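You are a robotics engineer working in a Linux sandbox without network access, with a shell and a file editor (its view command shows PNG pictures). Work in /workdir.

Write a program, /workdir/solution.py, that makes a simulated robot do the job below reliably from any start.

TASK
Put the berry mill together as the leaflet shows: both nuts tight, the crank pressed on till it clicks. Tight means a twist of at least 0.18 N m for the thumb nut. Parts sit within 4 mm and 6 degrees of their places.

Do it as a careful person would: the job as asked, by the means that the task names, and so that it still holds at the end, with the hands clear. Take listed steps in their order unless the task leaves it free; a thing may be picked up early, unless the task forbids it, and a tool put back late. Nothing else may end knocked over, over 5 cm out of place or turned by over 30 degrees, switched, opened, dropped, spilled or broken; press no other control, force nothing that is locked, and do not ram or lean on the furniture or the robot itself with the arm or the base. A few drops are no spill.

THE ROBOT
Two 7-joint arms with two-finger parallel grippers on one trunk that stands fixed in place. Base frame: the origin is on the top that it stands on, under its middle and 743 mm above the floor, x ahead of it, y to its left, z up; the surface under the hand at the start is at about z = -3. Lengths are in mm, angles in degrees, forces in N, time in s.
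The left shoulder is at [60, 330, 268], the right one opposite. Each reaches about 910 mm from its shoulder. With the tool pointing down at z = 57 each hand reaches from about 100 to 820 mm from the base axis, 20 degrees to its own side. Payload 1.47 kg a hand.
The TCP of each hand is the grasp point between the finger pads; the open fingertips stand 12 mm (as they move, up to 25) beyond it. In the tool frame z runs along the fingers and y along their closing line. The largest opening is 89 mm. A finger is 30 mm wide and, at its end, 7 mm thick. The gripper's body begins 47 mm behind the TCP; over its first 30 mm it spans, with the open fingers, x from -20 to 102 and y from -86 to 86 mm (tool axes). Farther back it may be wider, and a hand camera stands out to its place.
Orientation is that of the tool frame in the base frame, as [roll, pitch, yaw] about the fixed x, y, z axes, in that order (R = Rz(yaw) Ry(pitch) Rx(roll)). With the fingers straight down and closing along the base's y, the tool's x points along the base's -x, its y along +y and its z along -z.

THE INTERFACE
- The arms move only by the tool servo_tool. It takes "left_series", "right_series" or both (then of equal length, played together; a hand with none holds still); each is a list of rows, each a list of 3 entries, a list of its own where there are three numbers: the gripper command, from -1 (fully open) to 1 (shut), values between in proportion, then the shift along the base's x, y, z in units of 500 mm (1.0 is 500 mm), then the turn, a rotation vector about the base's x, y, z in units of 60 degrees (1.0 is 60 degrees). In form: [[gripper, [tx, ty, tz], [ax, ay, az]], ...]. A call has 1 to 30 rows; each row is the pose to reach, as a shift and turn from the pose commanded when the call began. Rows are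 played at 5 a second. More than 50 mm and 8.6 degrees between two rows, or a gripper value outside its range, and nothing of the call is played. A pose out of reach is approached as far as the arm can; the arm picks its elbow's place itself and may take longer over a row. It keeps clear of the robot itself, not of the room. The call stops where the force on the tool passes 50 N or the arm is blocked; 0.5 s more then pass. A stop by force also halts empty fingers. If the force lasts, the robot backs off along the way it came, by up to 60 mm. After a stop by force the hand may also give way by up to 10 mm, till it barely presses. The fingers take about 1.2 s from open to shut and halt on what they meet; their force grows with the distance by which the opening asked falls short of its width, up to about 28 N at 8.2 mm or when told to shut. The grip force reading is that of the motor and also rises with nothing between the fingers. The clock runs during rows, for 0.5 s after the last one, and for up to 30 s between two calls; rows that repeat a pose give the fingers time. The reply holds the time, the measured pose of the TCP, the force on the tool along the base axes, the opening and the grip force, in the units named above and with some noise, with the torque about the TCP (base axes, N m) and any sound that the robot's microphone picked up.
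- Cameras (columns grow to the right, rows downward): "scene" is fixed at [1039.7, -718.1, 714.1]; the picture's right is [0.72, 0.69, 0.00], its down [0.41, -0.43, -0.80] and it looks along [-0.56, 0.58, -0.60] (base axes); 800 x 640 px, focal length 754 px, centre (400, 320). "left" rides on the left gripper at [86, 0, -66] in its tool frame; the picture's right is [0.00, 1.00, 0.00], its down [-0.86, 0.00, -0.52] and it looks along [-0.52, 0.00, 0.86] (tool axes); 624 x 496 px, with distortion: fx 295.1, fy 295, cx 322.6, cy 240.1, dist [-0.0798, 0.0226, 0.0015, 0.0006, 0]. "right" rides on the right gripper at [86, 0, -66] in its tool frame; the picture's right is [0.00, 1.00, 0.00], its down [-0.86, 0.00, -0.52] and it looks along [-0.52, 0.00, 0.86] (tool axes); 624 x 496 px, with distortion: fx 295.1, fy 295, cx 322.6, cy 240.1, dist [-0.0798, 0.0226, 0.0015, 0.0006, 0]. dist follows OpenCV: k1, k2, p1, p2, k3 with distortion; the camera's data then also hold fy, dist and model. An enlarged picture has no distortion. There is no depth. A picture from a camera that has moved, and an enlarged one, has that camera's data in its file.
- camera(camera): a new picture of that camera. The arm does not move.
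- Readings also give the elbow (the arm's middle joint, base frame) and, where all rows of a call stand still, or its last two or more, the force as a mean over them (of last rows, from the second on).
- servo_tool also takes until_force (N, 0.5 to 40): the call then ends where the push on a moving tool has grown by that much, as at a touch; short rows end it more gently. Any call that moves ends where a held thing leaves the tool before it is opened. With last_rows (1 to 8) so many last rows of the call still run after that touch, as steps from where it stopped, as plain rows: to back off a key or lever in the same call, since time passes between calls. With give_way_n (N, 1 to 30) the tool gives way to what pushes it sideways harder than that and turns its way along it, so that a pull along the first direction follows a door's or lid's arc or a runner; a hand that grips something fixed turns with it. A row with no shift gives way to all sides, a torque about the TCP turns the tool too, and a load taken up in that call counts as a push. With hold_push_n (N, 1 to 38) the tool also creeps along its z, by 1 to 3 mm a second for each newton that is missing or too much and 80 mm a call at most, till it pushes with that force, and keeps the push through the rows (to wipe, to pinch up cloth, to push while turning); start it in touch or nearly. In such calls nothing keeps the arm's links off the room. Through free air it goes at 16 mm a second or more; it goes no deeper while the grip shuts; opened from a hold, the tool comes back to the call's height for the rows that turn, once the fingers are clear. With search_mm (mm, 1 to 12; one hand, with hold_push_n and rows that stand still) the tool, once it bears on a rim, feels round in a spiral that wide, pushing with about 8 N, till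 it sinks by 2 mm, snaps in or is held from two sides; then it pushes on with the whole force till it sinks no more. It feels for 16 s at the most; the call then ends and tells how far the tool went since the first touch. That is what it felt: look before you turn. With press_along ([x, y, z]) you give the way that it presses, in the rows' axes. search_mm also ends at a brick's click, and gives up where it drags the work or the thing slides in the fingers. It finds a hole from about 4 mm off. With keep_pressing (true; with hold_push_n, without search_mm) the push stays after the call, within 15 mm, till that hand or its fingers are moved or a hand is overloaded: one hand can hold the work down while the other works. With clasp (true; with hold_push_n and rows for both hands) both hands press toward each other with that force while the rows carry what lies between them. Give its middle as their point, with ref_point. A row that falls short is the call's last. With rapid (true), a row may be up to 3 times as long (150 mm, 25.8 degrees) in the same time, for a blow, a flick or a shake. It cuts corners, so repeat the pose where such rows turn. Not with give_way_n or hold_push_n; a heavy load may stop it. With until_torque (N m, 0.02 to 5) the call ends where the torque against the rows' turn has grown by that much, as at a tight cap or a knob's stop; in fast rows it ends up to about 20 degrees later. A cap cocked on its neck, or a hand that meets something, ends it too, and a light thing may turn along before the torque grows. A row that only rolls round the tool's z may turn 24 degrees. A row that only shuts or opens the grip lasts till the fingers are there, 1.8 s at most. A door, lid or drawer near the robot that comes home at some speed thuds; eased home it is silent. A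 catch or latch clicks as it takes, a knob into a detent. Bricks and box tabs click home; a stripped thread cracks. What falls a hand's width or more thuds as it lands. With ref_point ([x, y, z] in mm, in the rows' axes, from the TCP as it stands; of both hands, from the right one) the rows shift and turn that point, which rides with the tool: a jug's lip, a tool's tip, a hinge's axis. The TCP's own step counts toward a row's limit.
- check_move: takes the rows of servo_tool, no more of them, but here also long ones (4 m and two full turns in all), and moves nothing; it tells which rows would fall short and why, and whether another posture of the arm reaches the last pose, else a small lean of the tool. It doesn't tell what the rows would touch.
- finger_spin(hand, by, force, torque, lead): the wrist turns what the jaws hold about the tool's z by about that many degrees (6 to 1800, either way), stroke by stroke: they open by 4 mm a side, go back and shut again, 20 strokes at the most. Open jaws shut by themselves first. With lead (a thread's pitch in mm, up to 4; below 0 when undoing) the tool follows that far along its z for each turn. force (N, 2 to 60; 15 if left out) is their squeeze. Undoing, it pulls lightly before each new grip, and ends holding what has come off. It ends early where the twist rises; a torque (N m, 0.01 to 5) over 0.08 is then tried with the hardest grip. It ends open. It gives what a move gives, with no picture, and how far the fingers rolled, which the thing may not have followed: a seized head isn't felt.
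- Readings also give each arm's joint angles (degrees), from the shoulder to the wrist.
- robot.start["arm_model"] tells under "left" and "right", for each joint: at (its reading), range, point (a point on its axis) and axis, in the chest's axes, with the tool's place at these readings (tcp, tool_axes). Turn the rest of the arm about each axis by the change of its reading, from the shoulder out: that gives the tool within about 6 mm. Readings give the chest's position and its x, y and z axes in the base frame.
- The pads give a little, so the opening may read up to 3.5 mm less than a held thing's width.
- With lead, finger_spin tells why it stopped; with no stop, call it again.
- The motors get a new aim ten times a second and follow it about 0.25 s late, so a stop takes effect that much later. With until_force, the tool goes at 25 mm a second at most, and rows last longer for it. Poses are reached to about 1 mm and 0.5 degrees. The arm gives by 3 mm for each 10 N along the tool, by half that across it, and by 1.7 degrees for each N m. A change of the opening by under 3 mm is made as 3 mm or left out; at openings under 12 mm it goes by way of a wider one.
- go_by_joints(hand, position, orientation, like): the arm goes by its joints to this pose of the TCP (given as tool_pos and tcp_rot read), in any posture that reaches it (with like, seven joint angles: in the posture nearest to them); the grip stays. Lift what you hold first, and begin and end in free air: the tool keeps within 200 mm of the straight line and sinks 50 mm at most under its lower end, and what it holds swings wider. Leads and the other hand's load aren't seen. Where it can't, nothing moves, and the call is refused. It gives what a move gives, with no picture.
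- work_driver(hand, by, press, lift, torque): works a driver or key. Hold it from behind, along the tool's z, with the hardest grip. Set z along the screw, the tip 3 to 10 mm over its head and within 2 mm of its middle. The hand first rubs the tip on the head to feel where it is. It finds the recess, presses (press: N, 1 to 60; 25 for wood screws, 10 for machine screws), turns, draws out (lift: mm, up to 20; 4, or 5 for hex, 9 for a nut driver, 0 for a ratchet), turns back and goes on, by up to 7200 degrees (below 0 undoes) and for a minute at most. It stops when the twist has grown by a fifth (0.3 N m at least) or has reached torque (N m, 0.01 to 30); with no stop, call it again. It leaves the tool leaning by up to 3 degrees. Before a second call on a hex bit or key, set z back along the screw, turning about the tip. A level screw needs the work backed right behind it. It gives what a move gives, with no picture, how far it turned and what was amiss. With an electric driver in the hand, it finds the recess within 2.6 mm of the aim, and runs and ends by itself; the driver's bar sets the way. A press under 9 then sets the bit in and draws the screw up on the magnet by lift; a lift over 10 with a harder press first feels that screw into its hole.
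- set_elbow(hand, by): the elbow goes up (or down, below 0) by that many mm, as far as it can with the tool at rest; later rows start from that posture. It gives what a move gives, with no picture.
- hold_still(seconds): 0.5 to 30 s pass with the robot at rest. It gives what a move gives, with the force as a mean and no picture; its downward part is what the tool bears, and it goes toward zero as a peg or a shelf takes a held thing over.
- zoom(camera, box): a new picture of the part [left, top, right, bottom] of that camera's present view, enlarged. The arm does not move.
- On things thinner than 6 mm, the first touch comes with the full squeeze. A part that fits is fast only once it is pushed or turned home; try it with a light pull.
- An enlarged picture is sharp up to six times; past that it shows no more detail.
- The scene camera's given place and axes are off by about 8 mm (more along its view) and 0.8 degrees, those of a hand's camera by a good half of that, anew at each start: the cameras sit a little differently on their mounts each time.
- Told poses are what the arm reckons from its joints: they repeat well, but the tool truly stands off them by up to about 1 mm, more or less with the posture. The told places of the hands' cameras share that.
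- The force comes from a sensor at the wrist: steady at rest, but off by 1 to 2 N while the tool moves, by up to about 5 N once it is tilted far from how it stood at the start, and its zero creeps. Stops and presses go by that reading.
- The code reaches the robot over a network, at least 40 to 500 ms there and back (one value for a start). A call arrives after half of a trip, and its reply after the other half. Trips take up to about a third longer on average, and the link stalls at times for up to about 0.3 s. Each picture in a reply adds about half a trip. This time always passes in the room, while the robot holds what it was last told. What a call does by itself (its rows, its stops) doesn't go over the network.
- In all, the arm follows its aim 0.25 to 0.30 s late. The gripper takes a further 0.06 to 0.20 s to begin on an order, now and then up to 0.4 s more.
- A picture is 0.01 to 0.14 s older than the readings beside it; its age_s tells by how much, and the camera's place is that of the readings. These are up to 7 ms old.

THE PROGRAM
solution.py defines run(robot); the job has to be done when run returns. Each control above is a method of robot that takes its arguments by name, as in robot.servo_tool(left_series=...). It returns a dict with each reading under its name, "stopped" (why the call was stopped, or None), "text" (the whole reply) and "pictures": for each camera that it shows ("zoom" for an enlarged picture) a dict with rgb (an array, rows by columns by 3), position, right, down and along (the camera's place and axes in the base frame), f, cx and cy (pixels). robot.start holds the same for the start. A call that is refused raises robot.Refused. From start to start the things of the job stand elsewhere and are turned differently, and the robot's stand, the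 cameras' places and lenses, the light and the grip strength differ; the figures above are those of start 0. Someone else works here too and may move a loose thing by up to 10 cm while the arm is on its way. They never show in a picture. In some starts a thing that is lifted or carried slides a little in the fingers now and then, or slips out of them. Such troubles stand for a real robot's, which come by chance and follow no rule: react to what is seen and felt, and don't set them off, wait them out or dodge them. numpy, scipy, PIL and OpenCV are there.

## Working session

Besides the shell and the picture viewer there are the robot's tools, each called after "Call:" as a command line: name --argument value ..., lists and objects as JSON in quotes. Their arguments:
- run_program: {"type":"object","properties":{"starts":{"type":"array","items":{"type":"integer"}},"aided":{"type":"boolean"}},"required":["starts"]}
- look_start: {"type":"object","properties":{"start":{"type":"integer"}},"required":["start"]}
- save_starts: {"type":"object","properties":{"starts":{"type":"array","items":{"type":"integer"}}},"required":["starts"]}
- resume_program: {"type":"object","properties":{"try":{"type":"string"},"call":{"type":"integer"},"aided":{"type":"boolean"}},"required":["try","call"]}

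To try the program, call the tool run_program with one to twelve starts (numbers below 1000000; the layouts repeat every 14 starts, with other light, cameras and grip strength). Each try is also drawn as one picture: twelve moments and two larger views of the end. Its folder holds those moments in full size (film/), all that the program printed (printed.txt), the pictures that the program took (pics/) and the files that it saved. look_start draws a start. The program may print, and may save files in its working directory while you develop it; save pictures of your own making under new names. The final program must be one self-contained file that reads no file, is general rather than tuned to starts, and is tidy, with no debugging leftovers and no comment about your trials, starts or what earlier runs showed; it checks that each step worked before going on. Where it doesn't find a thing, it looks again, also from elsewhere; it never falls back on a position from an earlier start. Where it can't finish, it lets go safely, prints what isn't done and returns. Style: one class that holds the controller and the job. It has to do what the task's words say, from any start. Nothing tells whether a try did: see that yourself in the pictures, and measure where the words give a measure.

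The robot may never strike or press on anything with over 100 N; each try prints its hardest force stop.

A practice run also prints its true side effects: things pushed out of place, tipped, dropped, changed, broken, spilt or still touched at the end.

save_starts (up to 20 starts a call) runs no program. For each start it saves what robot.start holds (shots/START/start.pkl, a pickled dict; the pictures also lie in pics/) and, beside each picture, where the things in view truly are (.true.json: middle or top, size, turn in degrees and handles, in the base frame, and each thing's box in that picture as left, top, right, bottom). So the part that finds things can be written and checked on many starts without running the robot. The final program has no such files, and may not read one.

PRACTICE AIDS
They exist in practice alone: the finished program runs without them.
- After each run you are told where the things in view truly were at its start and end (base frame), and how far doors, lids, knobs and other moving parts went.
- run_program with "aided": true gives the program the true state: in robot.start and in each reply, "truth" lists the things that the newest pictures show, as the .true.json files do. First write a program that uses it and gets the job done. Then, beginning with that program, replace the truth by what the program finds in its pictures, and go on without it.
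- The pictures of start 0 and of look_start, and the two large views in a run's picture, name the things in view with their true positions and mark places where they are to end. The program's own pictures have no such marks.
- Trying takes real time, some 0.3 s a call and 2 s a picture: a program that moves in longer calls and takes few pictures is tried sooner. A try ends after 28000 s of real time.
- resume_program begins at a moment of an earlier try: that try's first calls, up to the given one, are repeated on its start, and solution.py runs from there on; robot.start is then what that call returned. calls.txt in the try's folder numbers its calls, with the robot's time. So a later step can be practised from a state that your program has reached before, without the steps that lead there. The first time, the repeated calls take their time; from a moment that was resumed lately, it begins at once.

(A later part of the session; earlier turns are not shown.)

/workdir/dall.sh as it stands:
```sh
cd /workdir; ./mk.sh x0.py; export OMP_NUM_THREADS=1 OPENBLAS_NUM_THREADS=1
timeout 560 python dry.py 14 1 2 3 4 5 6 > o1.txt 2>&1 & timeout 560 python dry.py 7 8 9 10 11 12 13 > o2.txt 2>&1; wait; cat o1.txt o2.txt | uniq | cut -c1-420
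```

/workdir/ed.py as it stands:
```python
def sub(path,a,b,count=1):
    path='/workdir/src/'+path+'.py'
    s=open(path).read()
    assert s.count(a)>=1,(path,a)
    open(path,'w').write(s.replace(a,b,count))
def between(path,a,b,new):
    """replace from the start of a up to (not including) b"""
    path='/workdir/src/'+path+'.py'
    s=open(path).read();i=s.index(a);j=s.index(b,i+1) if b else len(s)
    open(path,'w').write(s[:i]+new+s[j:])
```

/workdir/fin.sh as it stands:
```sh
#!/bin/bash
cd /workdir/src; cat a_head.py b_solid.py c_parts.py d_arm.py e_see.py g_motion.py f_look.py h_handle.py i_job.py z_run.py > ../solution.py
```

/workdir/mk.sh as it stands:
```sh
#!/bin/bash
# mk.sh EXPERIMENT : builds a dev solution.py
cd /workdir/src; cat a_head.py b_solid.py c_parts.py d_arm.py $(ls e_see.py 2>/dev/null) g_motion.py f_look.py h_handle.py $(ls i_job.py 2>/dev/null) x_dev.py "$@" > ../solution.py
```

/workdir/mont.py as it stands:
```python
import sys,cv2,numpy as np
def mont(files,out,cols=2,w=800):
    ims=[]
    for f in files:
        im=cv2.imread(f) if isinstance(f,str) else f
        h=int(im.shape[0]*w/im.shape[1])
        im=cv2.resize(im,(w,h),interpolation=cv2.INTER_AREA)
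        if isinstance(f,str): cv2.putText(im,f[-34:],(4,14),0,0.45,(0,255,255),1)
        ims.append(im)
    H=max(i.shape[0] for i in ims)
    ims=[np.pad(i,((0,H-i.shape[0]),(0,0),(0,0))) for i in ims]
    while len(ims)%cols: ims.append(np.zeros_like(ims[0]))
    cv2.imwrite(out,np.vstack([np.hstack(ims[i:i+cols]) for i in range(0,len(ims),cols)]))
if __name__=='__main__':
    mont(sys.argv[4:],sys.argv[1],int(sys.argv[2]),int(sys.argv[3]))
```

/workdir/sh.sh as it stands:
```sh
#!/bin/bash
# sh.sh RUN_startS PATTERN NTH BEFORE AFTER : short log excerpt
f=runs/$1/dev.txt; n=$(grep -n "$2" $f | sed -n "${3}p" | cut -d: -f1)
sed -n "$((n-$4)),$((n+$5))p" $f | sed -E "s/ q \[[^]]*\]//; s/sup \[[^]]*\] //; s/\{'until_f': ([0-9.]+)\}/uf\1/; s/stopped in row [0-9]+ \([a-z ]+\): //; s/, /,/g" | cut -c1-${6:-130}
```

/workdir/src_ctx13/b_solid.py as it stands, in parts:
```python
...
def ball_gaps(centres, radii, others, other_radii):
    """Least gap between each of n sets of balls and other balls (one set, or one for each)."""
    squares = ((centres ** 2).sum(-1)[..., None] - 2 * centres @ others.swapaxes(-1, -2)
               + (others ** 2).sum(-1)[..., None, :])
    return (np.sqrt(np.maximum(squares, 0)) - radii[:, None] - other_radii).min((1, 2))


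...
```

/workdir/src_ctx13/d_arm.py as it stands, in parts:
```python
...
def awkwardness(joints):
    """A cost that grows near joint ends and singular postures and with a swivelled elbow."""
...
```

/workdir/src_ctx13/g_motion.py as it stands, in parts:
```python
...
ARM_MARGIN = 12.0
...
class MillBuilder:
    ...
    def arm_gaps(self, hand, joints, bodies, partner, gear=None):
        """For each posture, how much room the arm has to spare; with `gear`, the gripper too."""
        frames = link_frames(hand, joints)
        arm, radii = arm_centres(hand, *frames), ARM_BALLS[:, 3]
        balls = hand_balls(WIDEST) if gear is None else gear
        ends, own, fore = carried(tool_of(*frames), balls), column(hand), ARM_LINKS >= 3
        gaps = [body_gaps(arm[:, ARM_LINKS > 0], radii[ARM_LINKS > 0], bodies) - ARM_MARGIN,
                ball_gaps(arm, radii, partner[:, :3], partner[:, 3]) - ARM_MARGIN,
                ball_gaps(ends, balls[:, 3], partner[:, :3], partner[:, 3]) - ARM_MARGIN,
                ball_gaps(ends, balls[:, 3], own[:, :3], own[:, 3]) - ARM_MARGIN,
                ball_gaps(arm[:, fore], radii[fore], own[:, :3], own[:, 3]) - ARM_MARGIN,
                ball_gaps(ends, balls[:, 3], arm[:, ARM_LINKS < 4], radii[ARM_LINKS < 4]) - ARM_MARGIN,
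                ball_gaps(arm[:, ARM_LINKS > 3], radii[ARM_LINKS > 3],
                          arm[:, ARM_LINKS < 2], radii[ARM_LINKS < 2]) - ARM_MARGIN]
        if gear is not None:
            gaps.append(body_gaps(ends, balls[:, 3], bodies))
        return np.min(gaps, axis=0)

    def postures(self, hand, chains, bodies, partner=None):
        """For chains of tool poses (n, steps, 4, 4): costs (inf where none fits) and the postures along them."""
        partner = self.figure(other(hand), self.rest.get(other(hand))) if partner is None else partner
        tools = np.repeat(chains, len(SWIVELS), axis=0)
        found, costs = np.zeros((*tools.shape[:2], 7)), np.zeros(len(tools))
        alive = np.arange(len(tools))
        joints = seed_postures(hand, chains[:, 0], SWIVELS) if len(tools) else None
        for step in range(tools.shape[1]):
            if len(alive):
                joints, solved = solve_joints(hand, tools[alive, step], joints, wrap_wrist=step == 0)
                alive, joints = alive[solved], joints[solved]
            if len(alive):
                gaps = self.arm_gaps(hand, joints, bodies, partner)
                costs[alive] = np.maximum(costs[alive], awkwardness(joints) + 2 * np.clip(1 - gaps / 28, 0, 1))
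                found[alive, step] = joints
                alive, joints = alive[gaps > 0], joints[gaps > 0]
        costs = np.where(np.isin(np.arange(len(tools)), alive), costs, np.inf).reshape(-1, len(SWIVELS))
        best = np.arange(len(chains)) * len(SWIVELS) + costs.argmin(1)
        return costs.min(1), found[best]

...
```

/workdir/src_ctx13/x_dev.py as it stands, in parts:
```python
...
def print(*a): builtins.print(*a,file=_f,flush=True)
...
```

```bash
cd /workdir && export OMP_NUM_THREADS=1 && cat >> t103.py <<'E'
print('--')
import collections
c=collections.defaultdict(list)
for o in ok:
    if o[5]['aA']<26: c[o[0]].append((int(o[1]),o[5]['aA']))
for k,v in c.items(): print(k,int(k.split('start')[1])%14,v[:6])
E
python t103.py | sed -n '/^--/,$p'; python - <<'E'
from ed import *
sub('g_motion','ball_gaps(arm, radii, partner[:, :3], partner[:, 3]) - ARM_MARGIN,','ball_gaps(arm, radii, partner[:, :3], partner[:, 3]) - 2 * ARM_MARGIN,')
E
bash dall.sh | grep -v calls | sed -E 's/ \([0-9]+\)//g'
```

```text
--
031_start146 6 [(505, 22), (506, 14), (515, 13)]
031_start149 9 [(317, 23), (323, 21)]
037_start180 12 [(161, 16), (163, 12), (164, 15), (176, 24)]
039_start200 4 [(299, 22)]
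039_start201 5 [(527, 22), (537, 23)]
039_start202 6 [(411, 23), (422, 25)]
042_start2812 12 [(147, 17), (150, 21)]
046_start2819 5 [(467, 25), (468, 20), (469, 13), (480, 12)]
046_start2820 6 [(433, 25)]
051_start2847 5 [(462, 23), (463, 18), (464, 11), (475, 11)]
051_start2848 6 [(491, 18), (503, 20)]
056_start3053 1 [(276, 11), (679, 25)]
056_start3067 1 [(219, 23)]
== 14 pan:r1.1 shor:r0.5 long:l1.7 cap:l0.5 cap:r0.8 nut:r0.3 nut:l0.5 nut:l5.5 LAY[220  90] nut:r0.6 nut:r0.2 hopp:r3.4 cran:l2.1 The mill is put together.
== 1 SITE [244. 314.],-94->[344. 214.],-54 cap:r0.0 LAY[400 -45] nut:r0.1 LAY[310  45] fram:l0.4 pan:l2.0 LAY[ 502 -225] pan:r1.2 shor:l0.6 long:l0.6 cap:r0.7 cap:l4.8 nut:l0.3 nut:l0.2 nut:l0.3 nut:l0.9 hopp:l0.1 cran:l2.4 The mill is put together.
== 2 pan:r1.4 shor:r0.7 long:l1.0 cap:r0.8 cap:r1.1 nut:r0.3 nut:r0.2 nut:r0.2 nut:r0.1 hopp:r0.1 cran:r2.0 The mill is put together.
== 3 SITE [427.  68.],50->[427.  18.],30 fram:l0.0 pan:r2.3 shor:l0.7 long:l0.6 cap:l0.4 cap:l1.1 nut:l0.3 nut:l0.2 nut:l0.3 nut:l0.2 hopp:r1.4 cran:r2.3 The mill is put together.
== 4 pan:r0.7 shor:r0.3 long:l1.8 cap:l0.3 cap:l0.5 nut:l0.3 nut:l0.2 nut:r2.1 nut:r0.2 hopp:r0.1 cran:r2.0 The mill is put together.
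== 5 SITE [481.  83.],-165->[581.  33.],-165 fram:l0.0 pan:r0.8 LAY[ 681 -186] pan:l0.9 shor:l0.3 long:l0.5 cap:l0.4 cap:r0.8 nut:l0.6 nut:l0.2 nut:r0.6 nut:r0.2 hopp:l2.7 cran:l1.9 The mill is put together.
== 6 pan:l3.5 shor:l0.5 long:l0.8 cap:l0.6 cap:l2.9 nut:l0.4 nut:l0.2 nut:l2.3 nut:l0.8 hopp:l0.2 cran:l2.9 The mill is put together.
== 7 SITE [404.  14.],46->[354. 114.],46 pan:r0.6 LAY[ 297 -315] cap:r0.1 LAY[265 225] fram:l0.0 pan:r2.6 shor:l0.6 long:l0.5 cap:r0.9 cap:l1.5 nut:l0.3 nut:l0.1 nut:l0.3 nut:l0.2 hopp:l0.4 cran:l2.8 The mill is put together.
== 8 pan:r1.0 shor:r0.3 long:r0.8 cap:r0.5 cap:r0.5 nut:r0.3 nut:r0.1 nut:r1.3 nut:r0.1 hopp:r2.1 cran:r2.4 LAY[475 -40] cran:r1.7 The mill is put together.
== 9 SITE [157. -66.],-108->[ 307. -116.],-128 pan:l0.6 LAY[569 141] nut:l0.1 LAY[ 445 -135] fram:l0.0 pan:l1.6 shor:l0.6 long:l1.1 cap:l0.4 cap:l0.5 nut:l0.3 nut:l0.2 nut:l0.6 nut:l1.1 hopp:r0.6 cran:r3.6 The mill is put together.
== 10 SITE [149.  70.],106->[299.  20.],86 fram:r0.1 hopp:r0.0 LAY[ 625 -270] pan:r3.1 shor:r1.8 long:l3.9 LAY[431 405] long:l0.7 cap:l0.4 cap:l0.5 nut:l0.3 nut:l0.1 nut:l0.4 nut:l0.2 hopp:r0.4 cran:r2.5 The mill is put together.
== 11 pan:r1.9 shor:r0.4 long:r0.8 cap:r0.4 cap:r0.9 nut:r0.3 nut:r0.2 nut:l0.6 nut:l0.2 hopp:r1.1 cran:r3.0 LAY[754   4] cran:r3.2 The mill is put together.
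== 12 SITE [ 355. -199.],-85->[ 455. -199.],-85 fram:r0.0 pan:r3.4 shor:r0.4 long:l1.5 cap:l0.4 cap:l6.2 nut:l0.3 nut:l0.2 nut:r0.5 nut:r0.1 hopp:r0.0 cran:r1.9 The mill is put together.
== 13 pan:r0.8 shor:r0.3 long:r0.6 cap:r0.4 cap:r1.8 nut:r0.3 nut:r0.2 nut:r0.2 nut:r0.1 hopp:r4.6 cran:r1.8 LAY[539  24] cran:r2.0 The mill is put together.
```

```bash
cd /workdir && python - <<'E'
from ed import *
sub('g_motion','ball_gaps(arm, radii, partner[:, :3], partner[:, 3]) - 2 * ARM_MARGIN,','ball_gaps(arm, radii, partner[:, :3], partner[:, 3]) - ARM_MARGIN,')
sub('g_motion','awkwardness(joints) + 2 * np.clip(1 - gaps / 28, 0, 1))','awkwardness(joints) + np.interp(gaps, (0, 12, 28), (5, 1.2, 0)))')
E
bash dall.sh | grep -v calls | sed -E 's/ \([0-9]+\)//g'; awk 'length>120' src/g_motion.py
```

```text
== 14 pan:r1.1 shor:r0.5 long:l1.4 cap:l0.5 cap:r0.8 nut:r0.3 nut:l0.5 nut:l7.8 LAY[220  90] nut:r0.6 nut:r0.2 hopp:r3.4 cran:l2.1 The mill is put together.
== 1 SITE [244. 314.],-94->[344. 164.],-74 cap:r0.0 LAY[445 -90] nut:r0.1 LAY[445 225] fram:l0.4 pan:l2.0 LAY[181 -56] pan:r2.7 shor:l0.6 long:l0.6 cap:l0.5 cap:l4.5 nut:l0.3 nut:l0.2 nut:l0.4 nut:l0.9 hopp:l0.1 cran:l2.4 The mill is put together.
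== 2 pan:r1.4 shor:r0.7 long:l1.0 cap:r0.8 cap:r1.1 nut:r0.3 nut:r0.2 nut:r0.2 nut:r0.1 hopp:r0.1 cran:r2.0 The mill is put together.
== 3 SITE [427.  68.],50->[427.  18.],30 fram:l0.0 pan:r1.9 shor:l0.7 long:l0.6 cap:l0.4 cap:l1.1 nut:l0.3 nut:l0.2 nut:l0.3 nut:l0.2 hopp:r1.4 cran:r2.3 The mill is put together.
== 4 pan:r0.7 shor:r0.3 long:l1.7 cap:l0.3 cap:l0.5 nut:l0.3 nut:l0.2 nut:r1.3 nut:r0.2 hopp:r0.1 cran:r2.0 The mill is put together.
== 5 SITE [481.  83.],-165->[581.  33.],-165 fram:l0.0 pan:r0.8 LAY[ 681 -186] pan:l0.9 shor:l0.3 long:l0.5 cap:l0.4 cap:r0.8 nut:l0.6 nut:l0.2 nut:r0.6 nut:r0.2 hopp:l2.7 cran:l1.9 The mill is put together.
== 6 SITE [319. 249.],177->[319. 149.],157 fram:r0.0 pan:l2.4 shor:l0.5 long:l0.8 cap:l0.6 cap:l2.9 nut:l0.4 nut:l0.2 nut:l1.7 nut:l0.3 hopp:l0.2 cran:l2.6 The mill is put together.
== 7 SITE [404.  14.],46->[354. 114.],46 pan:r0.6 LAY[ 297 -315] cap:r0.1 LAY[265 225] fram:l0.0 pan:r2.6 shor:l0.6 long:l0.5 cap:r0.7 cap:l1.5 nut:l0.3 nut:l0.1 nut:l0.3 nut:l0.2 hopp:l0.4 cran:l2.6 The mill is put together.
== 8 pan:r1.0 shor:r0.3 long:r0.8 cap:r0.5 cap:r0.5 nut:r0.3 nut:r0.1 nut:r1.3 nut:r0.1 hopp:r2.1 cran:r2.4 LAY[475 -40] cran:r1.7 The mill is put together.
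== 9 SITE [157. -66.],-108->[ 307. -116.],-128 pan:l0.6 LAY[569 141] nut:l0.1 LAY[ 445 -135] fram:l0.0 pan:l1.6 shor:l0.6 long:l1.1 cap:l0.4 cap:l0.5 nut:l0.3 nut:l0.2 nut:l0.6 nut:l1.1 hopp:r0.6 cran:r3.6 The mill is put together.
== 10 SITE [149.  70.],106->[299.  20.],86 fram:r0.1 hopp:r0.0 LAY[ 625 -270] pan:r3.1 shor:r1.9 long:l3.9 LAY[431 405] long:l0.7 cap:l0.4 cap:l0.5 nut:l0.3 nut:l0.1 nut:l0.4 nut:l0.2 hopp:r0.4 cran:r2.5 The mill is put together.
== 11 pan:r1.9 shor:r0.4 long:r0.8 cap:r0.4 cap:r0.9 nut:r0.3 nut:r0.2 nut:l0.6 nut:l0.2 hopp:r1.1 cran:r3.0 LAY[754   4] cran:r3.2 The mill is put together.
== 12 SITE [ 355. -199.],-85->[ 455. -199.],-85 fram:r0.0 pan:r3.4 shor:r0.4 long:l1.5 cap:l0.4 cap:l6.2 nut:l0.3 nut:l0.2 nut:r0.5 nut:r0.1 hopp:r0.0 cran:r1.9 The mill is put together.
== 13 pan:r0.8 shor:r0.3 long:r0.6 cap:r0.4 cap:r1.8 nut:r0.3 nut:r0.2 nut:r0.2 nut:r0.1 hopp:r4.6 cran:r1.8 LAY[539  24] cran:r2.0 The mill is put together.
```

```bash
cd /workdir && ./mk.sh x_log.py && python -c "
print([s%14 for s in (3095,3109,3099,3100,3114,3106,3094,3103)])"
```

```text
[1, 1, 5, 6, 6, 12, 0, 9]
```

Call:
run_program --starts '[3095,3109,3099,3100,3114,3106,3094,3103]' --aided true

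```text
start 3095: the program ran to its end; ended at 1114 s after 505 calls; force stops 0; side effects: none; picture: runs/058_start3095/film.png
truly, at the start (base frame, mm): mill frame middle [244.0, 314.0, 67.0], turned -94.0 degrees; juice pan middle [155.0, 69.0, 16.0], turned -151.0 degrees; long-shafted roller middle [355.0, 517.0, 25.0], turned -163.0 degrees; short-shafted roller middle [417.0, 551.0, 25.0], turned -163.0 degrees; bearing cap middle [401.0, 161.0, 13.0], turned 166.0 degrees; bearing cap middle [106.0, 477.0, 13.0], turned 139.0 degrees; wooden hopper middle [286.0, -164.0, 42.0], turned 142.0 degrees; thumb nut middle [515.0, 546.0, 7.0], turned -178.0 degrees; thumb nut middle [399.0, 259.0, 7.0], turned 128.0 degrees; crank middle [546.0, 14.0, 10.0], turned -108.0 degrees; roller cradle middle [382.0, 540.0, 9.0], turned -73.0 degrees; leaflet middle [636.0, 297.0, 125.0], turned -89.0 degrees
truly, at the end (base frame, mm): mill frame middle [346.0, 166.0, 67.0], turned -72.0 degrees; juice pan middle [330.0, 161.0, 30.0], turned -72.0 degrees; long-shafted roller middle [331.0, 148.0, 94.0], turned -162.0 degrees; short-shafted roller middle [365.0, 171.0, 94.0], turned 18.0 degrees; bearing cap middle [327.0, 222.0, 114.0], turned -72.0 degrees; bearing cap middle [364.0, 111.0, 114.0], turned 108.0 degrees; wooden hopper middle [345.0, 166.0, 137.0], turned 108.0 degrees; thumb nut middle [327.0, 222.0, 134.0], turned 7.0 degrees; thumb nut middle [364.0, 110.0, 134.0], turned -116.0 degrees; crank middle [364.0, 47.0, 64.0], turned 20.0 degrees; roller cradle middle [382.0, 540.0, 9.0], turned -73.0 degrees

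start 3109: the program ran to its end; ended at 1146 s after 500 calls; force stops 0; side effects: none; picture: runs/058_start3109/film.png
truly, at the start (base frame, mm): mill frame middle [244.0, 314.0, 67.0], turned -94.0 degrees; juice pan middle [155.0, 69.0, 16.0], turned -151.0 degrees; long-shafted roller middle [356.0, 517.0, 25.0], turned -163.0 degrees; short-shafted roller middle [417.0, 551.0, 25.0], turned -163.0 degrees; bearing cap middle [401.0, 161.0, 13.0], turned 166.0 degrees; bearing cap middle [106.0, 477.0, 13.0], turned 139.0 degrees; wooden hopper middle [286.0, -164.0, 42.0], turned 142.0 degrees; thumb nut middle [515.0, 546.0, 7.0], turned -178.0 degrees; thumb nut middle [399.0, 259.0, 7.0], turned 128.0 degrees; crank middle [546.0, 13.0, 10.0], turned -108.0 degrees; roller cradle middle [382.0, 540.0, 9.0], turned -73.0 degrees; leaflet middle [636.0, 297.0, 125.0], turned -89.0 degrees
truly, at the end (base frame, mm): mill frame middle [346.0, 166.0, 67.0], turned -73.0 degrees; juice pan middle [330.0, 161.0, 30.0], turned -73.0 degrees; long-shafted roller middle [330.0, 148.0, 94.0], turned -163.0 degrees; short-shafted roller middle [365.0, 171.0, 94.0], turned 17.0 degrees; bearing cap middle [329.0, 221.0, 114.0], turned -73.0 degrees; bearing cap middle [363.0, 110.0, 114.0], turned 107.0 degrees; wooden hopper middle [346.0, 166.0, 137.0], turned -73.0 degrees; thumb nut middle [328.0, 222.0, 134.0], turned -26.0 degrees; thumb nut middle [363.0, 109.0, 134.0], turned -136.0 degrees; crank middle [361.0, 46.0, 64.0], turned -177.0 degrees; roller cradle middle [383.0, 540.0, 9.0], turned -73.0 degrees; front wall middle [201.0, -903.0, 64.0], turned -92.0 degrees; back wall middle [262.0, -905.0, 64.0], turned -92.0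 degrees; end wall middle [322.0, -907.0, 64.0], turned -92.0 degrees

start 3099: the program ran to its end; ended at 1147 s after 471 calls; force stops 0; side effects: none; picture: runs/058_start3099/film.png
truly, at the start (base frame, mm): mill frame middle [481.0, 83.0, 67.0], turned -165.0 degrees; juice pan middle [638.0, -198.0, 14.0], turned 61.0 degrees; long-shafted roller middle [237.0, -124.0, 23.0], turned -78.0 degrees; short-shafted roller middle [207.0, -57.0, 23.0], turned -78.0 degrees; bearing cap middle [474.0, -147.0, 10.0], turned -91.0 degrees; bearing cap middle [211.0, 90.0, 10.0], turned 61.0 degrees; wooden hopper middle [900.0, 121.0, 41.0], turned -137.0 degrees; thumb nut middle [424.0, 221.0, 5.0], turned -57.0 degrees; thumb nut middle [280.0, 162.0, 5.0], turned 53.0 degrees; crank middle [695.0, 223.0, 8.0], turned 5.0 degrees; leaflet middle [411.0, 362.0, 134.0], turned 2.0 degrees; roller cradle middle [215.0, -94.0, 7.0], turned 12.0 degrees
truly, at the end (base frame, mm): mill frame middle [569.0, 48.0, 67.0], turned -157.0 degrees; juice pan middle [563.0, 64.0, 29.0], turned -157.0 degrees; long-shafted roller middle [549.0, 62.0, 96.0], turned 113.0 degrees; short-shafted roller middle [578.0, 30.0, 96.0], turned -67.0 degrees; bearing cap middle [626.0, 72.0, 116.0], turned -158.0 degrees; bearing cap middle [513.0, 25.0, 116.0], turned 22.0 degrees; wooden hopper middle [569.0, 48.0, 141.0], turned -158.0 degrees; thumb nut middle [626.0, 72.0, 138.0], turned -108.0 degrees; thumb nut middle [512.0, 24.0, 138.0], turned -38.0 degrees; crank middle [447.0, 19.0, 64.0], turned -65.0 degrees

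start 3100: the program ran to its end; ended at 1970 s after 971 calls; force stops 0; side effects: none; picture: runs/058_start3100/film.png
truly, at the start (base frame, mm): mill frame middle [319.0, 249.0, 61.0], turned 177.0 degrees; juice pan middle [176.0, -64.0, 8.0], turned -81.0 degrees; long-shafted roller middle [215.0, 503.0, 17.0], turned 167.0 degrees; short-shafted roller middle [288.0, 501.0, 17.0], turned 167.0 degrees; bearing cap middle [552.0, 439.0, 4.0], turned -122.0 degrees; wooden hopper middle [427.0, -263.0, 35.0], turned 88.0 degrees; thumb nut middle [312.0, 390.0, -1.0], turned -174.0 degrees; thumb nut middle [410.0, 447.0, -1.0], turned 15.0 degrees; crank middle [383.0, -45.0, 1.0], turned -59.0 degrees; leaflet middle [568.0, 132.0, 131.0], turned -87.0 degrees; roller cradle middle [251.0, 509.0, 0.0], turned -103.0 degrees
truly, at the end (base frame, mm): mill frame middle [319.0, 205.0, 61.0], turned 154.0 degrees; juice pan middle [325.0, 221.0, 23.0], turned 154.0 degrees; long-shafted roller middle [315.0, 230.0, 89.0], turned 64.0 degrees; short-shafted roller middle [309.0, 186.0, 89.0], turned 64.0 degrees; bearing cap middle [374.0, 178.0, 109.0], turned -26.0 degrees; bearing cap middle [265.0, 232.0, 109.0], turned 154.0 degrees; thumb nut middle [264.0, 232.0, 130.0], turned 134.0 degrees; thumb nut middle [374.0, 178.0, 130.0], turned -21.0 degrees; crank middle [291.0, -31.0, 26.0], turned -116.0 degrees; roller cradle middle [253.0, 509.0, 0.0], turned -104.0 degrees
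CRASH

start 3114: the program ran to its end; ended at 1432 s after 521 calls; force stops 0; side effects: none; picture: runs/058_start3114/film.png
truly, at the start (base frame, mm): mill frame middle [319.0, 249.0, 61.0], turned 177.0 degrees; juice pan middle [176.0, -64.0, 8.0], turned -81.0 degrees; long-shafted roller middle [215.0, 503.0, 17.0], turned 167.0 degrees; short-shafted roller middle [288.0, 501.0, 17.0], turned 167.0 degrees; bearing cap middle [552.0, 439.0, 4.0], turned -122.0 degrees; bearing cap middle [101.0, 147.0, 4.0], turned -169.0 degrees; wooden hopper middle [427.0, -263.0, 35.0], turned 88.0 degrees; thumb nut middle [312.0, 390.0, -1.0], turned -174.0 degrees; thumb nut middle [410.0, 447.0, -1.0], turned 15.0 degrees; crank middle [383.0, -45.0, 1.0], turned -59.0 degrees; leaflet middle [568.0, 132.0, 131.0], turned -87.0 degrees; roller cradle middle [251.0, 509.0, 0.0], turned -103.0 degrees
truly, at the end (base frame, mm): mill frame middle [323.0, 156.0, 61.0], turned 153.0 degrees; juice pan middle [330.0, 172.0, 23.0], turned 154.0 degrees; long-shafted roller middle [321.0, 181.0, 89.0], turned 64.0 degrees; short-shafted roller middle [313.0, 138.0, 89.0], turned 63.0 degrees; bearing cap middle [378.0, 129.0, 109.0], turned 153.0 degrees; bearing cap middle [268.0, 184.0, 109.0], turned 153.0 degrees; wooden hopper middle [324.0, 156.0, 133.0], turned -27.0 degrees; thumb nut middle [269.0, 184.0, 130.0], turned -177.0 degrees; thumb nut middle [378.0, 129.0, 130.0], turned -4.0 degrees; crank middle [222.0, 229.0, 58.0], turned -115.0 degrees; roller cradle middle [251.0, 509.0, 0.0], turned -103.0 degrees

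start 3106: the program ran to its end; ended at 1357 s after 590 calls; force stops 0; side effects: none; picture: runs/058_start3106/film.png
truly, at the start (base frame, mm): mill frame middle [355.0, -199.0, 62.0], turned -85.0 degrees; juice pan middle [469.0, -398.0, 12.0], turned -15.0 degrees; long-shafted roller middle [122.0, -81.0, 21.0], turned -158.0 degrees; short-shafted roller middle [180.0, -41.0, 21.0], turned -158.0 degrees; bearing cap middle [23.0, 148.0, 8.0], turned -62.0 degrees; bearing cap middle [320.0, 16.0, 8.0], turned -128.0 degrees; wooden hopper middle [604.0, -566.0, 38.0], turned -135.0 degrees; thumb nut middle [276.0, 97.0, 3.0], turned -115.0 degrees; thumb nut middle [363.0, 49.0, 3.0], turned 78.0 degrees; crank middle [693.0, -88.0, 5.0], turned -60.0 degrees; leaflet middle [505.0, 165.0, 128.0], turned -39.0 degrees; roller cradle middle [147.0, -55.0, 5.0], turned -68.0 degrees
truly, at the end (base frame, mm): mill frame middle [443.0, -202.0, 62.0], turned -82.0 degrees; juice pan middle [426.0, -204.0, 26.0], turned -82.0 degrees; long-shafted roller middle [426.0, -217.0, 90.0], turned -172.0 degrees; short-shafted roller middle [463.0, -200.0, 90.0], turned -172.0 degrees; bearing cap middle [452.0, -261.0, 109.0], turned -82.0 degrees; bearing cap middle [436.0, -144.0, 109.0], turned -82.0 degrees; wooden hopper middle [444.0, -201.0, 133.0], turned -82.0 degrees; thumb nut middle [435.0, -143.0, 130.0], turned 169.0 degrees; thumb nut middle [451.0, -260.0, 130.0], turned 29.0 degrees; crank middle [440.0, -322.0, 59.0], turned -173.0 degrees

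start 3094: the program ran to its end; ended at 1024 s after 454 calls; force stops 0; side effects: none; picture: runs/058_start3094/film.png
truly, at the start (base frame, mm): mill frame middle [406.0, 66.0, 64.0], turned -68.0 degrees; juice pan middle [608.0, -75.0, 14.0], turned 23.0 degrees; long-shafted roller middle [179.0, -104.0, 22.0], turned -105.0 degrees; short-shafted roller middle [183.0, -36.0, 22.0], turned -105.0 degrees; bearing cap middle [406.0, -130.0, 10.0], turned 32.0 degrees; bearing cap middle [146.0, 101.0, 10.0], turned -63.0 degrees; wooden hopper middle [829.0, -193.0, 39.0], turned -172.0 degrees; thumb nut middle [47.0, 247.0, 5.0], turned -119.0 degrees; thumb nut middle [201.0, 201.0, 5.0], turned 113.0 degrees; crank middle [664.0, 87.0, 8.0], turned -1.0 degrees; leaflet middle [367.0, 331.0, 130.0], turned -4.0 degrees; roller cradle middle [174.0, -70.0, 7.0], turned -15.0 degrees
truly, at the end (base frame, mm): mill frame middle [405.0, 66.0, 64.0], turned -68.0 degrees; juice pan middle [390.0, 59.0, 28.0], turned -68.0 degrees; long-shafted roller middle [391.0, 47.0, 91.0], turned -158.0 degrees; short-shafted roller middle [424.0, 74.0, 91.0], turned 22.0 degrees; bearing cap middle [383.0, 119.0, 110.0], turned 112.0 degrees; bearing cap middle [428.0, 11.0, 110.0], turned -68.0 degrees; wooden hopper middle [406.0, 66.0, 133.0], turned -68.0 degrees; thumb nut middle [427.0, 12.0, 131.0], turned 17.0 degrees; thumb nut middle [384.0, 120.0, 131.0], turned 117.0 degrees; crank middle [430.0, -51.0, 61.0], turned -163.0 degrees

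start 3103: the program ran to its end; ended at 1126 s after 510 calls; force stops 0; side effects: none; picture: runs/058_start3103/film.png
truly, at the start (base frame, mm): mill frame middle [157.0, -66.0, 65.0], turned -108.0 degrees; juice pan middle [372.0, -201.0, 15.0], turned 122.0 degrees; long-shafted roller middle [189.0, 137.0, 24.0], turned -164.0 degrees; short-shafted roller middle [251.0, 169.0, 24.0], turned -164.0 degrees; bearing cap middle [337.0, 155.0, 11.0], turned -19.0 degrees; bearing cap middle [429.0, 63.0, 11.0], turned -158.0 degrees; wooden hopper middle [189.0, -540.0, 41.0], turned 178.0 degrees; thumb nut middle [489.0, -35.0, 6.0], turned 18.0 degrees; thumb nut middle [270.0, -113.0, 6.0], turned 98.0 degrees; crank middle [256.0, -379.0, 9.0], turned -74.0 degrees; leaflet middle [620.0, -234.0, 131.0], turned -107.0 degrees; roller cradle middle [216.0, 159.0, 8.0], turned -74.0 degrees
truly, at the end (base frame, mm): mill frame middle [291.0, -103.0, 65.0], turned -132.0 degrees; juice pan middle [278.0, -91.0, 29.0], turned -131.0 degrees; long-shafted roller middle [268.0, -99.0, 93.0], turned 139.0 degrees; short-shafted roller middle [306.0, -115.0, 93.0], turned 138.0 degrees; bearing cap middle [252.0, -147.0, 112.0], turned 49.0 degrees; bearing cap middle [329.0, -59.0, 112.0], turned -131.0 degrees; wooden hopper middle [291.0, -103.0, 136.0], turned -132.0 degrees; thumb nut middle [252.0, -147.0, 133.0], turned -84.0 degrees; thumb nut middle [330.0, -59.0, 133.0], turned -32.0 degrees; crank middle [197.0, -178.0, 63.0], turned 138.0 degrees
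```

```bash
cd /workdir && for s in 3095 3109 3099 3100 3114 3106 3094 3103; do echo "== $s"; grep -h -E "Trouble|Giving|Not done|put together" runs/058_start$s/dev.txt | cut -c1-140 | uniq -c; done; grep -n -A25 Traceback runs/058_start3100/dev.txt | cut -c1-170 | tail -30
```

```text
== 3095
      1 Trouble: the hopper is not where it was.
      1 The mill is put together.
== 3109
      1 The mill is put together.
== 3099
      1 The mill is put together.
== 3100
      2 Trouble: the crank lies askew in the fingers.
      1 Trouble: the crank is not where it was.
      1 Trouble: the crank lies askew in the fingers.
      1 Trouble: the crank is not where it was.
      1 Trouble: the crank lies askew in the fingers.
      1 Trouble: the crank is not where it was.
      1 Trouble: the crank lies askew in the fingers.
      1 Trouble: the crank is not where it was.
      4 Trouble: the crank is not to be seen.
      1 Not done: fitting the crank.
== 3114
      1 Trouble: the long roller does not go into its seat.
      1 The mill is put together.
== 3106
      1 Trouble: the pan has slipped out of the fingers.
      1 Trouble: the cap has slipped out of the fingers.
      2 Trouble: the crank has slipped out of the fingers.
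      1 The mill is put together.
== 3094
      1 The mill is put together.
== 3103
      1 The mill is put together.
904:Traceback (most recent call last):
905-  File "solution.py", line 2565, in run
906-    try: m.build_mill()
907-         ~~~~~~~~~~~~^^
908-  File "solution.py", line 2374, in build_mill
909-    self.persist(self.fit, kind, seats)
910-    ~~~~~~~~~~~~^^^^^^^^^^^^^^^^^^^^^^^
911-  File "solution.py", line 2530, in persist
912-    return MillBuilder.persist(s,step,*a,**k)
913-           ~~~~~~~~~~~~~~~~~~~^^^^^^^^^^^^^^^
914-  File "solution.py", line 2351, in persist
915-    self.find_again(thing)
916-    ~~~~~~~~~~~~~~~^^^^^^^
917-  File "solution.py", line 1650, in find_again
918-    place = self.find(sought, last)
919-  File "solution.py", line 1624, in find
920-    fits.append(self.examine(kind, guess, disturbed))
921-                ~~~~~~~~~~~~^^^^^^^^^^^^^^^^^^^^^^^^
922-  File "solution.py", line 2499, in examine
923-    r=MillBuilder.examine(s,kind,guess,d)
924-  File "solution.py", line 1597, in examine
925-    views.append(self.look_at(hand, shape, fits[0].place if fits else guess))
926-                 ~~~~~~~~~~~~^^^^^^^^^^^^^^^^^^^^^^^^^^^^^^^^^^^^^^^^^^^^^^^
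927-  File "solution.py", line 1365, in look_at
928-    return self.look(hand, apply(place, shape.middle), 1.2 * shape.radius + 50)
929-           ~~~~~~~~~^^^^^^^^^^^^^^^^^^^^^^^^^^^^^^^^^^^^^^^^^^^^^^^^^^^^^^^^^^^
```

View /workdir/runs/058_start3100/film.png

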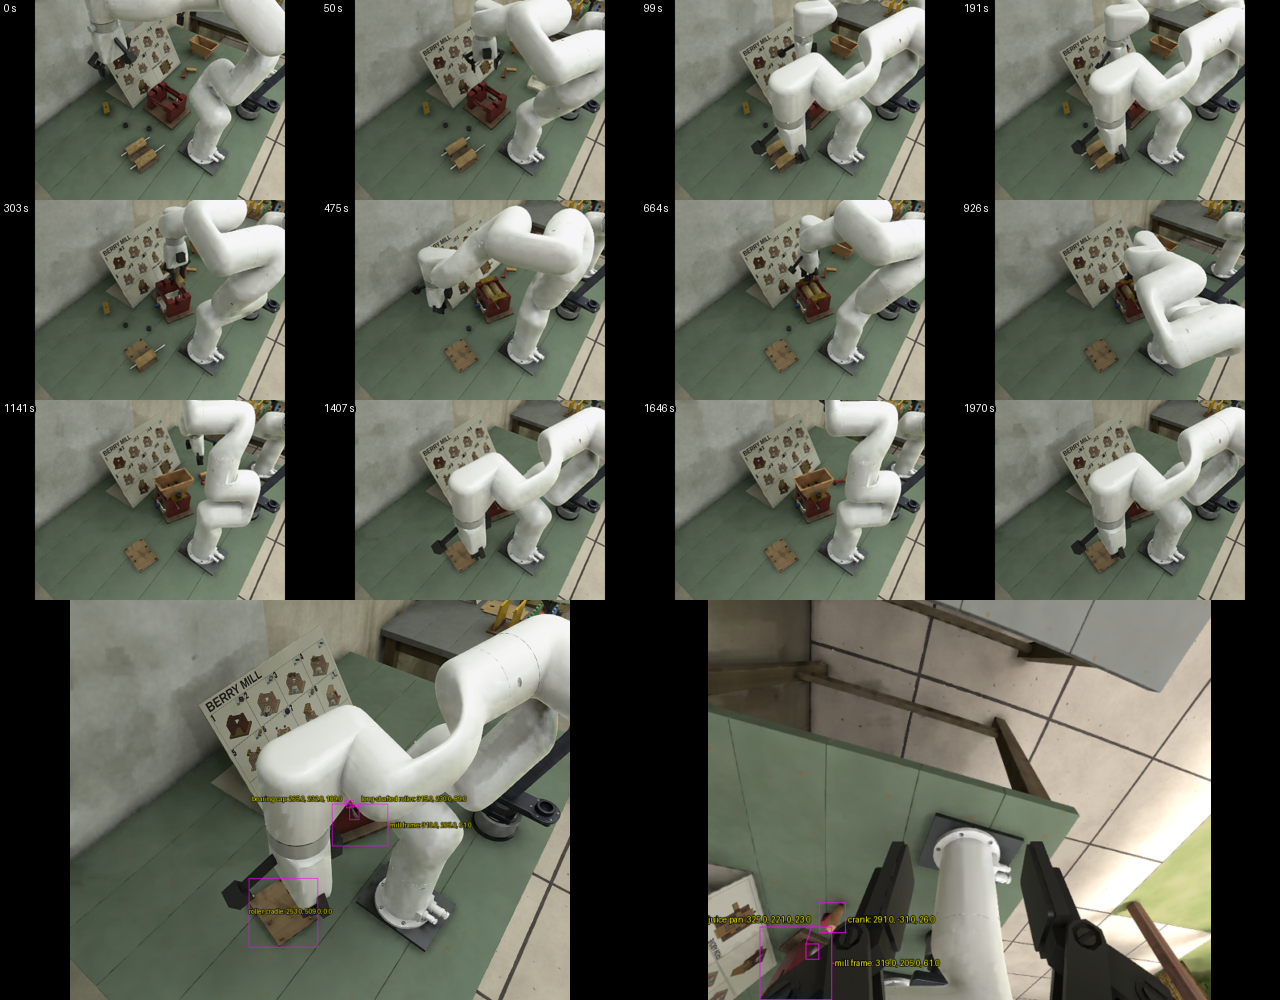

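```bash
cd /workdir && sed -n 930,945p runs/058_start3100/dev.txt | cut -c1-160; bash sh.sh 058_start3100 "Trouble" 1 16 75 160 | grep -v "^neigh" | head -90
```

```text
  File "solution.py", line 2459, in look
    v=MillBuilder.look(s,camera,*a);p=dict(s.now['pictures']['zoom']);p['rgb']=cv2.imencode('.png',p['rgb'])[1]
  File "solution.py", line 1355, in look
    picture = self.call("zoom", camera=camera, box=[int(edge) for edge in (*low, *high)])["pictures"]["zoom"]
              ~~~~~~~~~^^^^^^^^^^^^^^^^^^^^^^^^^^^^^^^^^^^^^^^^^^^^^^^^^^^^^^^^^^^^^^^^^^
  File "solution.py", line 2448, in call
    if s.now['time_s']-getattr(s,'tstep',0)>900: s.tstep=s.now['time_s'];raise TimeoutError('step too long')
                                                                         ^^^^^^^^^^^^^^^^^^^^^^^^^^^^^^^^^^^
TimeoutError: step too long

== end | call 972 t 1969.6 real 2171 sim 1857 cpu 204 MB 319
begin left cost 3.5 open 48 z [-0.22 -0.13 -0.97]
sight #106 crank ok moved 0.7 0.0 agr [0.98 1.  ] err [ 1.7  0.4 -0.3] yaw 0.4 tilt 90
 . 409 servo   l [411.9,-64.5,78.2] F [-0.2,0.1,0.2] w 47.2  
sight #107 crank ok moved 0.3 0.1 agr [0.98 0.87] err [ 1.4  0.3 -0.1] yaw 0.3 tilt 90
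 . 411 servo uf8  l [397.9,-73.1,20.0] F [-0.1,0.1,0.1] w 47.2  
sight #108 crank ok moved 0.5 0.4 agr [0.98 0.78] err [1.4 0.5 0.3] yaw 0.7 tilt 90
 . 413 servo   l [398.2,-73.0,20.2] F [-0.1,0.0,0.0] w 21.6  
 . 414 servo uf9  l [398.7,-71.8,40.8] F [-0.3,0.1,-0.7] w 21.6  
 . 415 servo   l [424.5,-56.0,136.9] F [-0.2,0.2,-0.6] w 21.6  
check_hold #109 crank ok moved 2.7 1.3 agr [0.97 0.8 ] err [ 1.2 -0.5  1.4] yaw -1.1 tilt 90
 . 417 go_by   l [146.6,24.2,129.6] F [-0.2,-0.1,-0.7] w 21.6  
 . 418 go_by   l [145.2,251.1,104.9] F [11.2,-16.3,-0.6] w 21.2 DEV10 
begin left cost 2.8 open 27 z [ 0.11  0.86 -0.49]
sight #110 frame ok moved 0.8 0.4 agr [0.97 0.13] err [ 0.2 -1.  -0.4] yaw -0.1 tilt 0
check_hold #111 crank FAIL the crank lies askew in the fingers moved 0.0 0.0 agr 0 err [-4.1 -8.4  3.1] yaw -4.9 tilt 88
Trouble: the crank lies askew in the fingers.
LAY crank [331.   3.   1.] [0. 1. 0.]
 . 421 go_by   l [187.3,15.4,159.8] F [-0.5,-0.1,-0.7] w 21.2  
 . 422 go_by   l [323.8,-72.5,128.2] F [-0.3,0.1,-0.5] w 21.2  
begin left cost 0.7 open 27 z [-0.23 -0.15 -0.96]
 . 423 servo   l [324.2,-72.5,78.7] F [-0.3,0.2,-0.8] w 21.2  
 . 424 servo uf4 STOP l [323.8,-72.6,36.7] F [-0.3,0.3,-0.8] w 21.2  ['touch']
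 . 425 servo uf4 STOP l [323.5,-72.5,35.2] F [-0.2,0.2,-0.6] w 21.2  ['touch']
 . 426 servo uf4 STOP l [323.9,-72.4,34.7] F [-0.3,0.1,0.5] w 21.2  ['touch']
 . 427 servo   l [323.8,-72.4,34.7] F [-0.3,0.1,0.0] w 38.0  
 . 428 servo   l [338.2,-63.7,92.9] F [-0.4,0.2,0.0] w 38.0  
sight #112 crank ok moved 7.4 4.6 agr [0.98 0.98] err [ 1.1  0.1 -0.2] yaw 0.6 tilt 90
 . 430 servo   l [338.0,-63.9,92.7] F [-0.4,0.2,0.1] w 47.2  
 . 431 go_by   l [347.7,-53.1,139.1] F [-0.5,0.1,-0.2] w 47.2  
begin left cost 3.7 open 48 z [-0.21 -0.15 -0.97]
sight #114 crank ok moved 0.5 0.0 agr [0.98 1.  ] err [ 1.5 -0.  -0.2] yaw 0.6 tilt 90
 . 434 servo   l [336.6,-63.1,80.6] F [-0.4,0.0,0.2] w 47.2  
sight #115 crank ok moved 0.4 0.3 agr [0.98 0.88] err [ 1.6  0.1 -0. ] yaw 0.4 tilt 90
 . 436 servo uf8  l [323.6,-71.8,22.9] F [-0.1,0.1,0.1] w 47.2  
sight #116 crank ok moved 1.2 0.5 agr [0.98 0.78] err [ 0.9 -0.   0.2] yaw 0.9 tilt 90
 . 438 servo   l [323.7,-71.7,23.0] F [-0.3,-0.1,0.0] w 21.6  
 . 439 servo uf9  l [323.1,-71.0,43.0] F [-0.4,0.0,-0.8] w 21.6  
 . 440 servo   l [348.8,-54.0,138.8] F [-0.2,0.1,-0.5] w 21.6  
check_hold #117 crank ok moved 3.3 1.6 agr [0.98 0.83] err [ 0.3 -0.6  2. ] yaw -1.2 tilt 90
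 . 442 go_by   l [123.9,114.2,225.8] F [-0.2,-0.2,-0.6] w 21.6  
 . 443 go_by   l [138.2,250.7,118.5] F [0.1,-0.6,-0.8] w 21.6  
begin left cost 2.6 open 27 z [ 0.04  0.73 -0.69]
sight #118 frame ok moved 0.9 0.5 agr [0.98 0.13] err [ 1.1 -1.4 -0.4] yaw -0.6 tilt 0
check_hold #119 crank ok moved 0.8 0.5 agr [0.97 0.83] err [-0.4 -1.7  0.7] yaw -0.8 tilt 90
 . 446 servo   l [152.8,245.2,60.0] F [-0.3,0.1,-0.7] w 21.2  
sight #120 frame ok moved 1.9 0.6 agr [1.   0.08] err [ 2.8 -2.2 -0.4] yaw 0.0 tilt 0
check_hold #121 crank FAIL the crank lies askew in the fingers moved 0.0 0.0 agr 0 err [  2.6 -11.4  11.3] yaw -11.6 tilt 70
Trouble: the crank lies askew in the fingers.
 . 449 servo   l [139.4,251.6,119.1] F [-0.3,0.0,-0.6] w 21.2  
LAY crank [331.   3.   1.] [0. 1. 0.]
 . 450 go_by   l [174.8,74.1,237.7] F [-0.1,-0.1,-0.8] w 21.2  
 . 451 go_by   l [324.6,-72.0,131.6] F [-0.3,0.1,-0.5] w 21.2  
begin left cost 0.5 open 27 z [-0.23 -0.15 -0.96]
 . 452 servo   l [325.3,-71.8,80.8] F [-0.2,0.2,-0.4] w 21.2  
 . 453 servo uf4 STOP l [325.4,-71.9,64.0] F [-0.3,0.2,-0.6] w 21.2  ['touch']
 . 454 servo uf4 STOP l [325.3,-71.8,61.6] F [-0.6,0.2,0.0] w 21.2  ['touch']
 . 455 servo uf4 STOP l [325.4,-72.3,61.4] F [-0.4,-0.2,-0.4] w 21.2  ['touch']
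 . 456 servo   l [325.2,-72.1,61.3] F [-0.4,0.0,-0.1] w 38.0  
 . 457 servo   l [338.3,-63.8,119.0] F [-0.3,0.0,0.1] w 38.0  
sight #122 crank FAIL the crank is not where it was moved 0.0 0.0 agr [0.33 0.97] err [23.  26.  -0.4] yaw -33.0 tilt 90
Trouble: the crank is not where it was.
close #123 crank [(0.68,0),(0.13,0)] err [ 1.1  0.4 -0.3] yaw 0.3 tilt 90
 . 464 go_by   l [358.2,-107.7,185.8] F [-0.4,0.0,-0.1] w 38.0  
examine #124 crank 0.76 err [ 1.2  0.5 -0.2] yaw 0.1 tilt 90 up [-0.  1.  0.] bottom 0.1
 . 466 servo   l [358.1,-107.6,185.7] F [-0.4,0.0,0.1] w 48.1  
 . 467 go_by   l [313.6,-88.9,139.9] F [-0.2,0.0,0.0] w 48.1  
begin left cost 3.7 open 48 z [ 0.  0. -1.]
sight #126 crank ok moved 0.3 0.4 agr [0.96 1.  ] err [ 1.2  0.6 -0.2] yaw 0.4 tilt 90
 . 470 servo   l [313.7,-88.7,79.3] F [-0.3,-0.1,0.1] w 48.1  
sight #127 crank ok moved 0.6 0.2 agr [0.96 1.  ] err [ 1.   0.2 -0.1] yaw 0.6 tilt 90
 . 472 servo uf8  l [313.2,-89.7,19.8] F [-0.2,0.1,0.1] w 48.1  
sight #128 crank ok moved 0.4 0.8 agr [0.96 1.  ] err [ 1.3  0.3 -0.2] yaw 1.3 tilt 90
 . 474 servo   l [313.2,-89.7,19.6] F [-0.2,0.1,0.2] w 21.6  
 . 475 servo uf9  l [314.0,-89.2,40.1] F [-0.4,0.0,-0.8] w 21.6  
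 . 476 servo   l [314.0,-89.2,139.7] F [-0.5,0.0,-0.9] w 21.6  
check_hold #129 crank ok moved 1.6 0.8 agr [0.94 0.99] err [ 0.7 -0.4  0.6] yaw -0.4 tilt 90
 . 478 go_by   l [140.9,245.6,129.7] F [-0.3,-0.1,-0.4] w 21.6  
 . 479 go_by   l [138.0,252.1,116.9] F [-0.3,-0.1,-0.6] w 21.6  
begin left cost 3.1 open 27 z [ 0.3   0.64 -0.71]
sight #130 frame ok moved 3.9 0.8 agr [0.92 0.1 ] err [-0.5  0.2 -0.5] yaw -0.8 tilt 0
check_hold #131 crank ok moved 0.6 0.6 agr [0.93 0.99] err [-0.1 -0.7  1. ] yaw 0.6 tilt 89
 . 482 servo   l [148.7,250.4,56.9] F [-0.5,-0.4,-0.8] w 20.9  
sight #132 frame ok moved 0.0 0.0 agr [0.93 0.14] err [-0.5  0.2 -0.5] yaw -0.8 tilt 0
check_hold #133 crank FAIL the crank lies askew in the fingers moved 0.0 0.0 agr 0 err [ 1.2 -8.8  7.9] yaw -7.8 tilt 71
Trouble: the crank lies askew in the fingers.
 . 485 servo   l [134.9,257.0,116.0] F [-0.4,-0.2,-0.7] w 21.2  
LAY crank [358. -66.   1.] [0. 1. 0.]
 . 486 go_by   l [114.3,170.6,198.4] F [-0.3,0.1,-0.8] w 20.9  
 . 487 go_by   l [280.2,-57.4,127.8] F [-0.4,0.2,-0.8] w 20.9  
```

```bash
cd /workdir && grep -n "^def fixtures" -A16 src/*.py | cut -d- -f3- ; export OMP_NUM_THREADS=1; python ck.py 058_start3100 111 119 121 133 2>&1 | tail -3; grep -n "^examine\|^close" runs/058_start3100/dev.txt | tail -42 | head -24 | cut -c1-150
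```

```text
src/d_arm.py:209:def fixtures(table):
    """The table top, the arms' foot plates and the pole between the arms, as bodies."""
    solids = [box((-3000, 3000), (-3000, 3000), (table - 200, table), TABLE)]
    feet = [solid for y in (-330, 330) for solid in (
        box((-7, 127), (y - 67, y + 67), (table, 4), ROBOT), rod(2, (60, y), 65, 0, 16, ROBOT, 12),
        box((-45, 60), (y - 32, y + 32), (15, 75), ROBOT))]
    stand = [rod(2, (0, 0), 50, table, 48, ROBOT, 12), rod(2, (0, 0), 36, 48, 75, ROBOT, 12),
             box((-112, 52), (-29, 29), (72, 92), ROBOT)]
    pole = build([rod(2, (0, 0), 28, -10, 620, ROBOT, 8), box((-70, 70), (-80, 80), (600, 760), ROBOT)])
    return [(build(group), np.eye(4)) for group in (solids, feet[:3], feet[3:], stand)] + [
        (pole, shift(z=90) @ turn(Y, -13.7))]


def facing_down(heading, tilt=0.0):
    """Tool rotation with the fingers down and the camera looking along the heading, tilted that way."""
    return turn(Z, heading) @ turn(Y, 180 - tilt)

745:close #202 crank [(0.27, 0), (0.1, 0)] err [-18.6   1.4 -25.4] yaw 29.9 tilt 15
747:examine #203 crank 0.19 err [-18.    1.4 -25.3] yaw 29.9 tilt 15 up [-0.  1.  0.] bottom -0.0
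750:close #204 crank [] [ 486. -456.    1.]
752:close #205 crank [(0.1, 0), (0.09, 0)] err [ 13.8 -47.2 -25.4] yaw 1.4 tilt 15
755:close #206 crank [(0.09, 0), (0.03, 0)] err [ 327.6 -469.2  -25.4] yaw 24.0 tilt 15
759:close #207 crank [] [ 191. -514.    1.]
762:close #208 crank [(0.09, 0), (0.06, 0)] err [ 253.7 -465.1  -25.4] yaw -14.3 tilt 15
767:close #209 crank [(0.08, 0), (0.05, 0)] err [ 326.1 -469.5  -25.4] yaw 22.9 tilt 15
772:close #210 crank [] [ 191. -514.    1.]
774:close #211 crank [(0.1, 0), (0.08, 0)] err [ 252.4 -450.6  -25.3] yaw 39.6 tilt 15
777:close #212 crank [(0.17, 0), (0.09, 0)] err [-15.9   8.8 -25.4] yaw 19.5 tilt 15
779:examine #213 crank 0.21 err [-18.1   8.2 -25.3] yaw 17.1 tilt 15 up [-0.  1. -0.] bottom 0.0
788:close #214 crank [(0.1, 0), (0.03, 0)] err [ 342.6 -468.2  -25.4] yaw 28.8 tilt 15
791:close #215 crank [(0.08, 0), (0.08, 0)] err [ 13.7 -47.4 -25.4] yaw 1.9 tilt 15
793:close #216 crank [] [ 406. -470.    1.]
803:close #217 crank [(0.1, 0), (0.05, 0)] err [ 343.4 -468.3  -25.4] yaw 28.3 tilt 15
806:close #218 crank [(0.1, 0), (0.09, 0)] err [ 12.  -46.8 -25.4] yaw -3.3 tilt 15
808:close #219 crank [] [ 380. -467.    1.]
818:close #220 crank [(0.12, 0), (0.07, 0)] err [ 22.8  -1.8 -25.3] yaw -3.4 tilt 15
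821:close #221 crank [(0.07, 0), (0.07, 0)] err [ 373.6 -404.7  -25.4] yaw 28.4 tilt 15
824:close #222 crank [] [647. 262.   1.]
828:close #223 crank [(0.15, 0), (0.09, 0)] err [-15.4   5.4 -25.3] yaw 25.9 tilt 15
830:examine #224 crank 0.18 err [-16.    5.4 -25.3] yaw 23.5 tilt 15 up [-0.  1.  0.] bottom 0.0
831:close #225 crank [(0.21, 0), (0.09, 0)] err [-16.5   2.  -25.4] yaw 29.2 tilt 15
```

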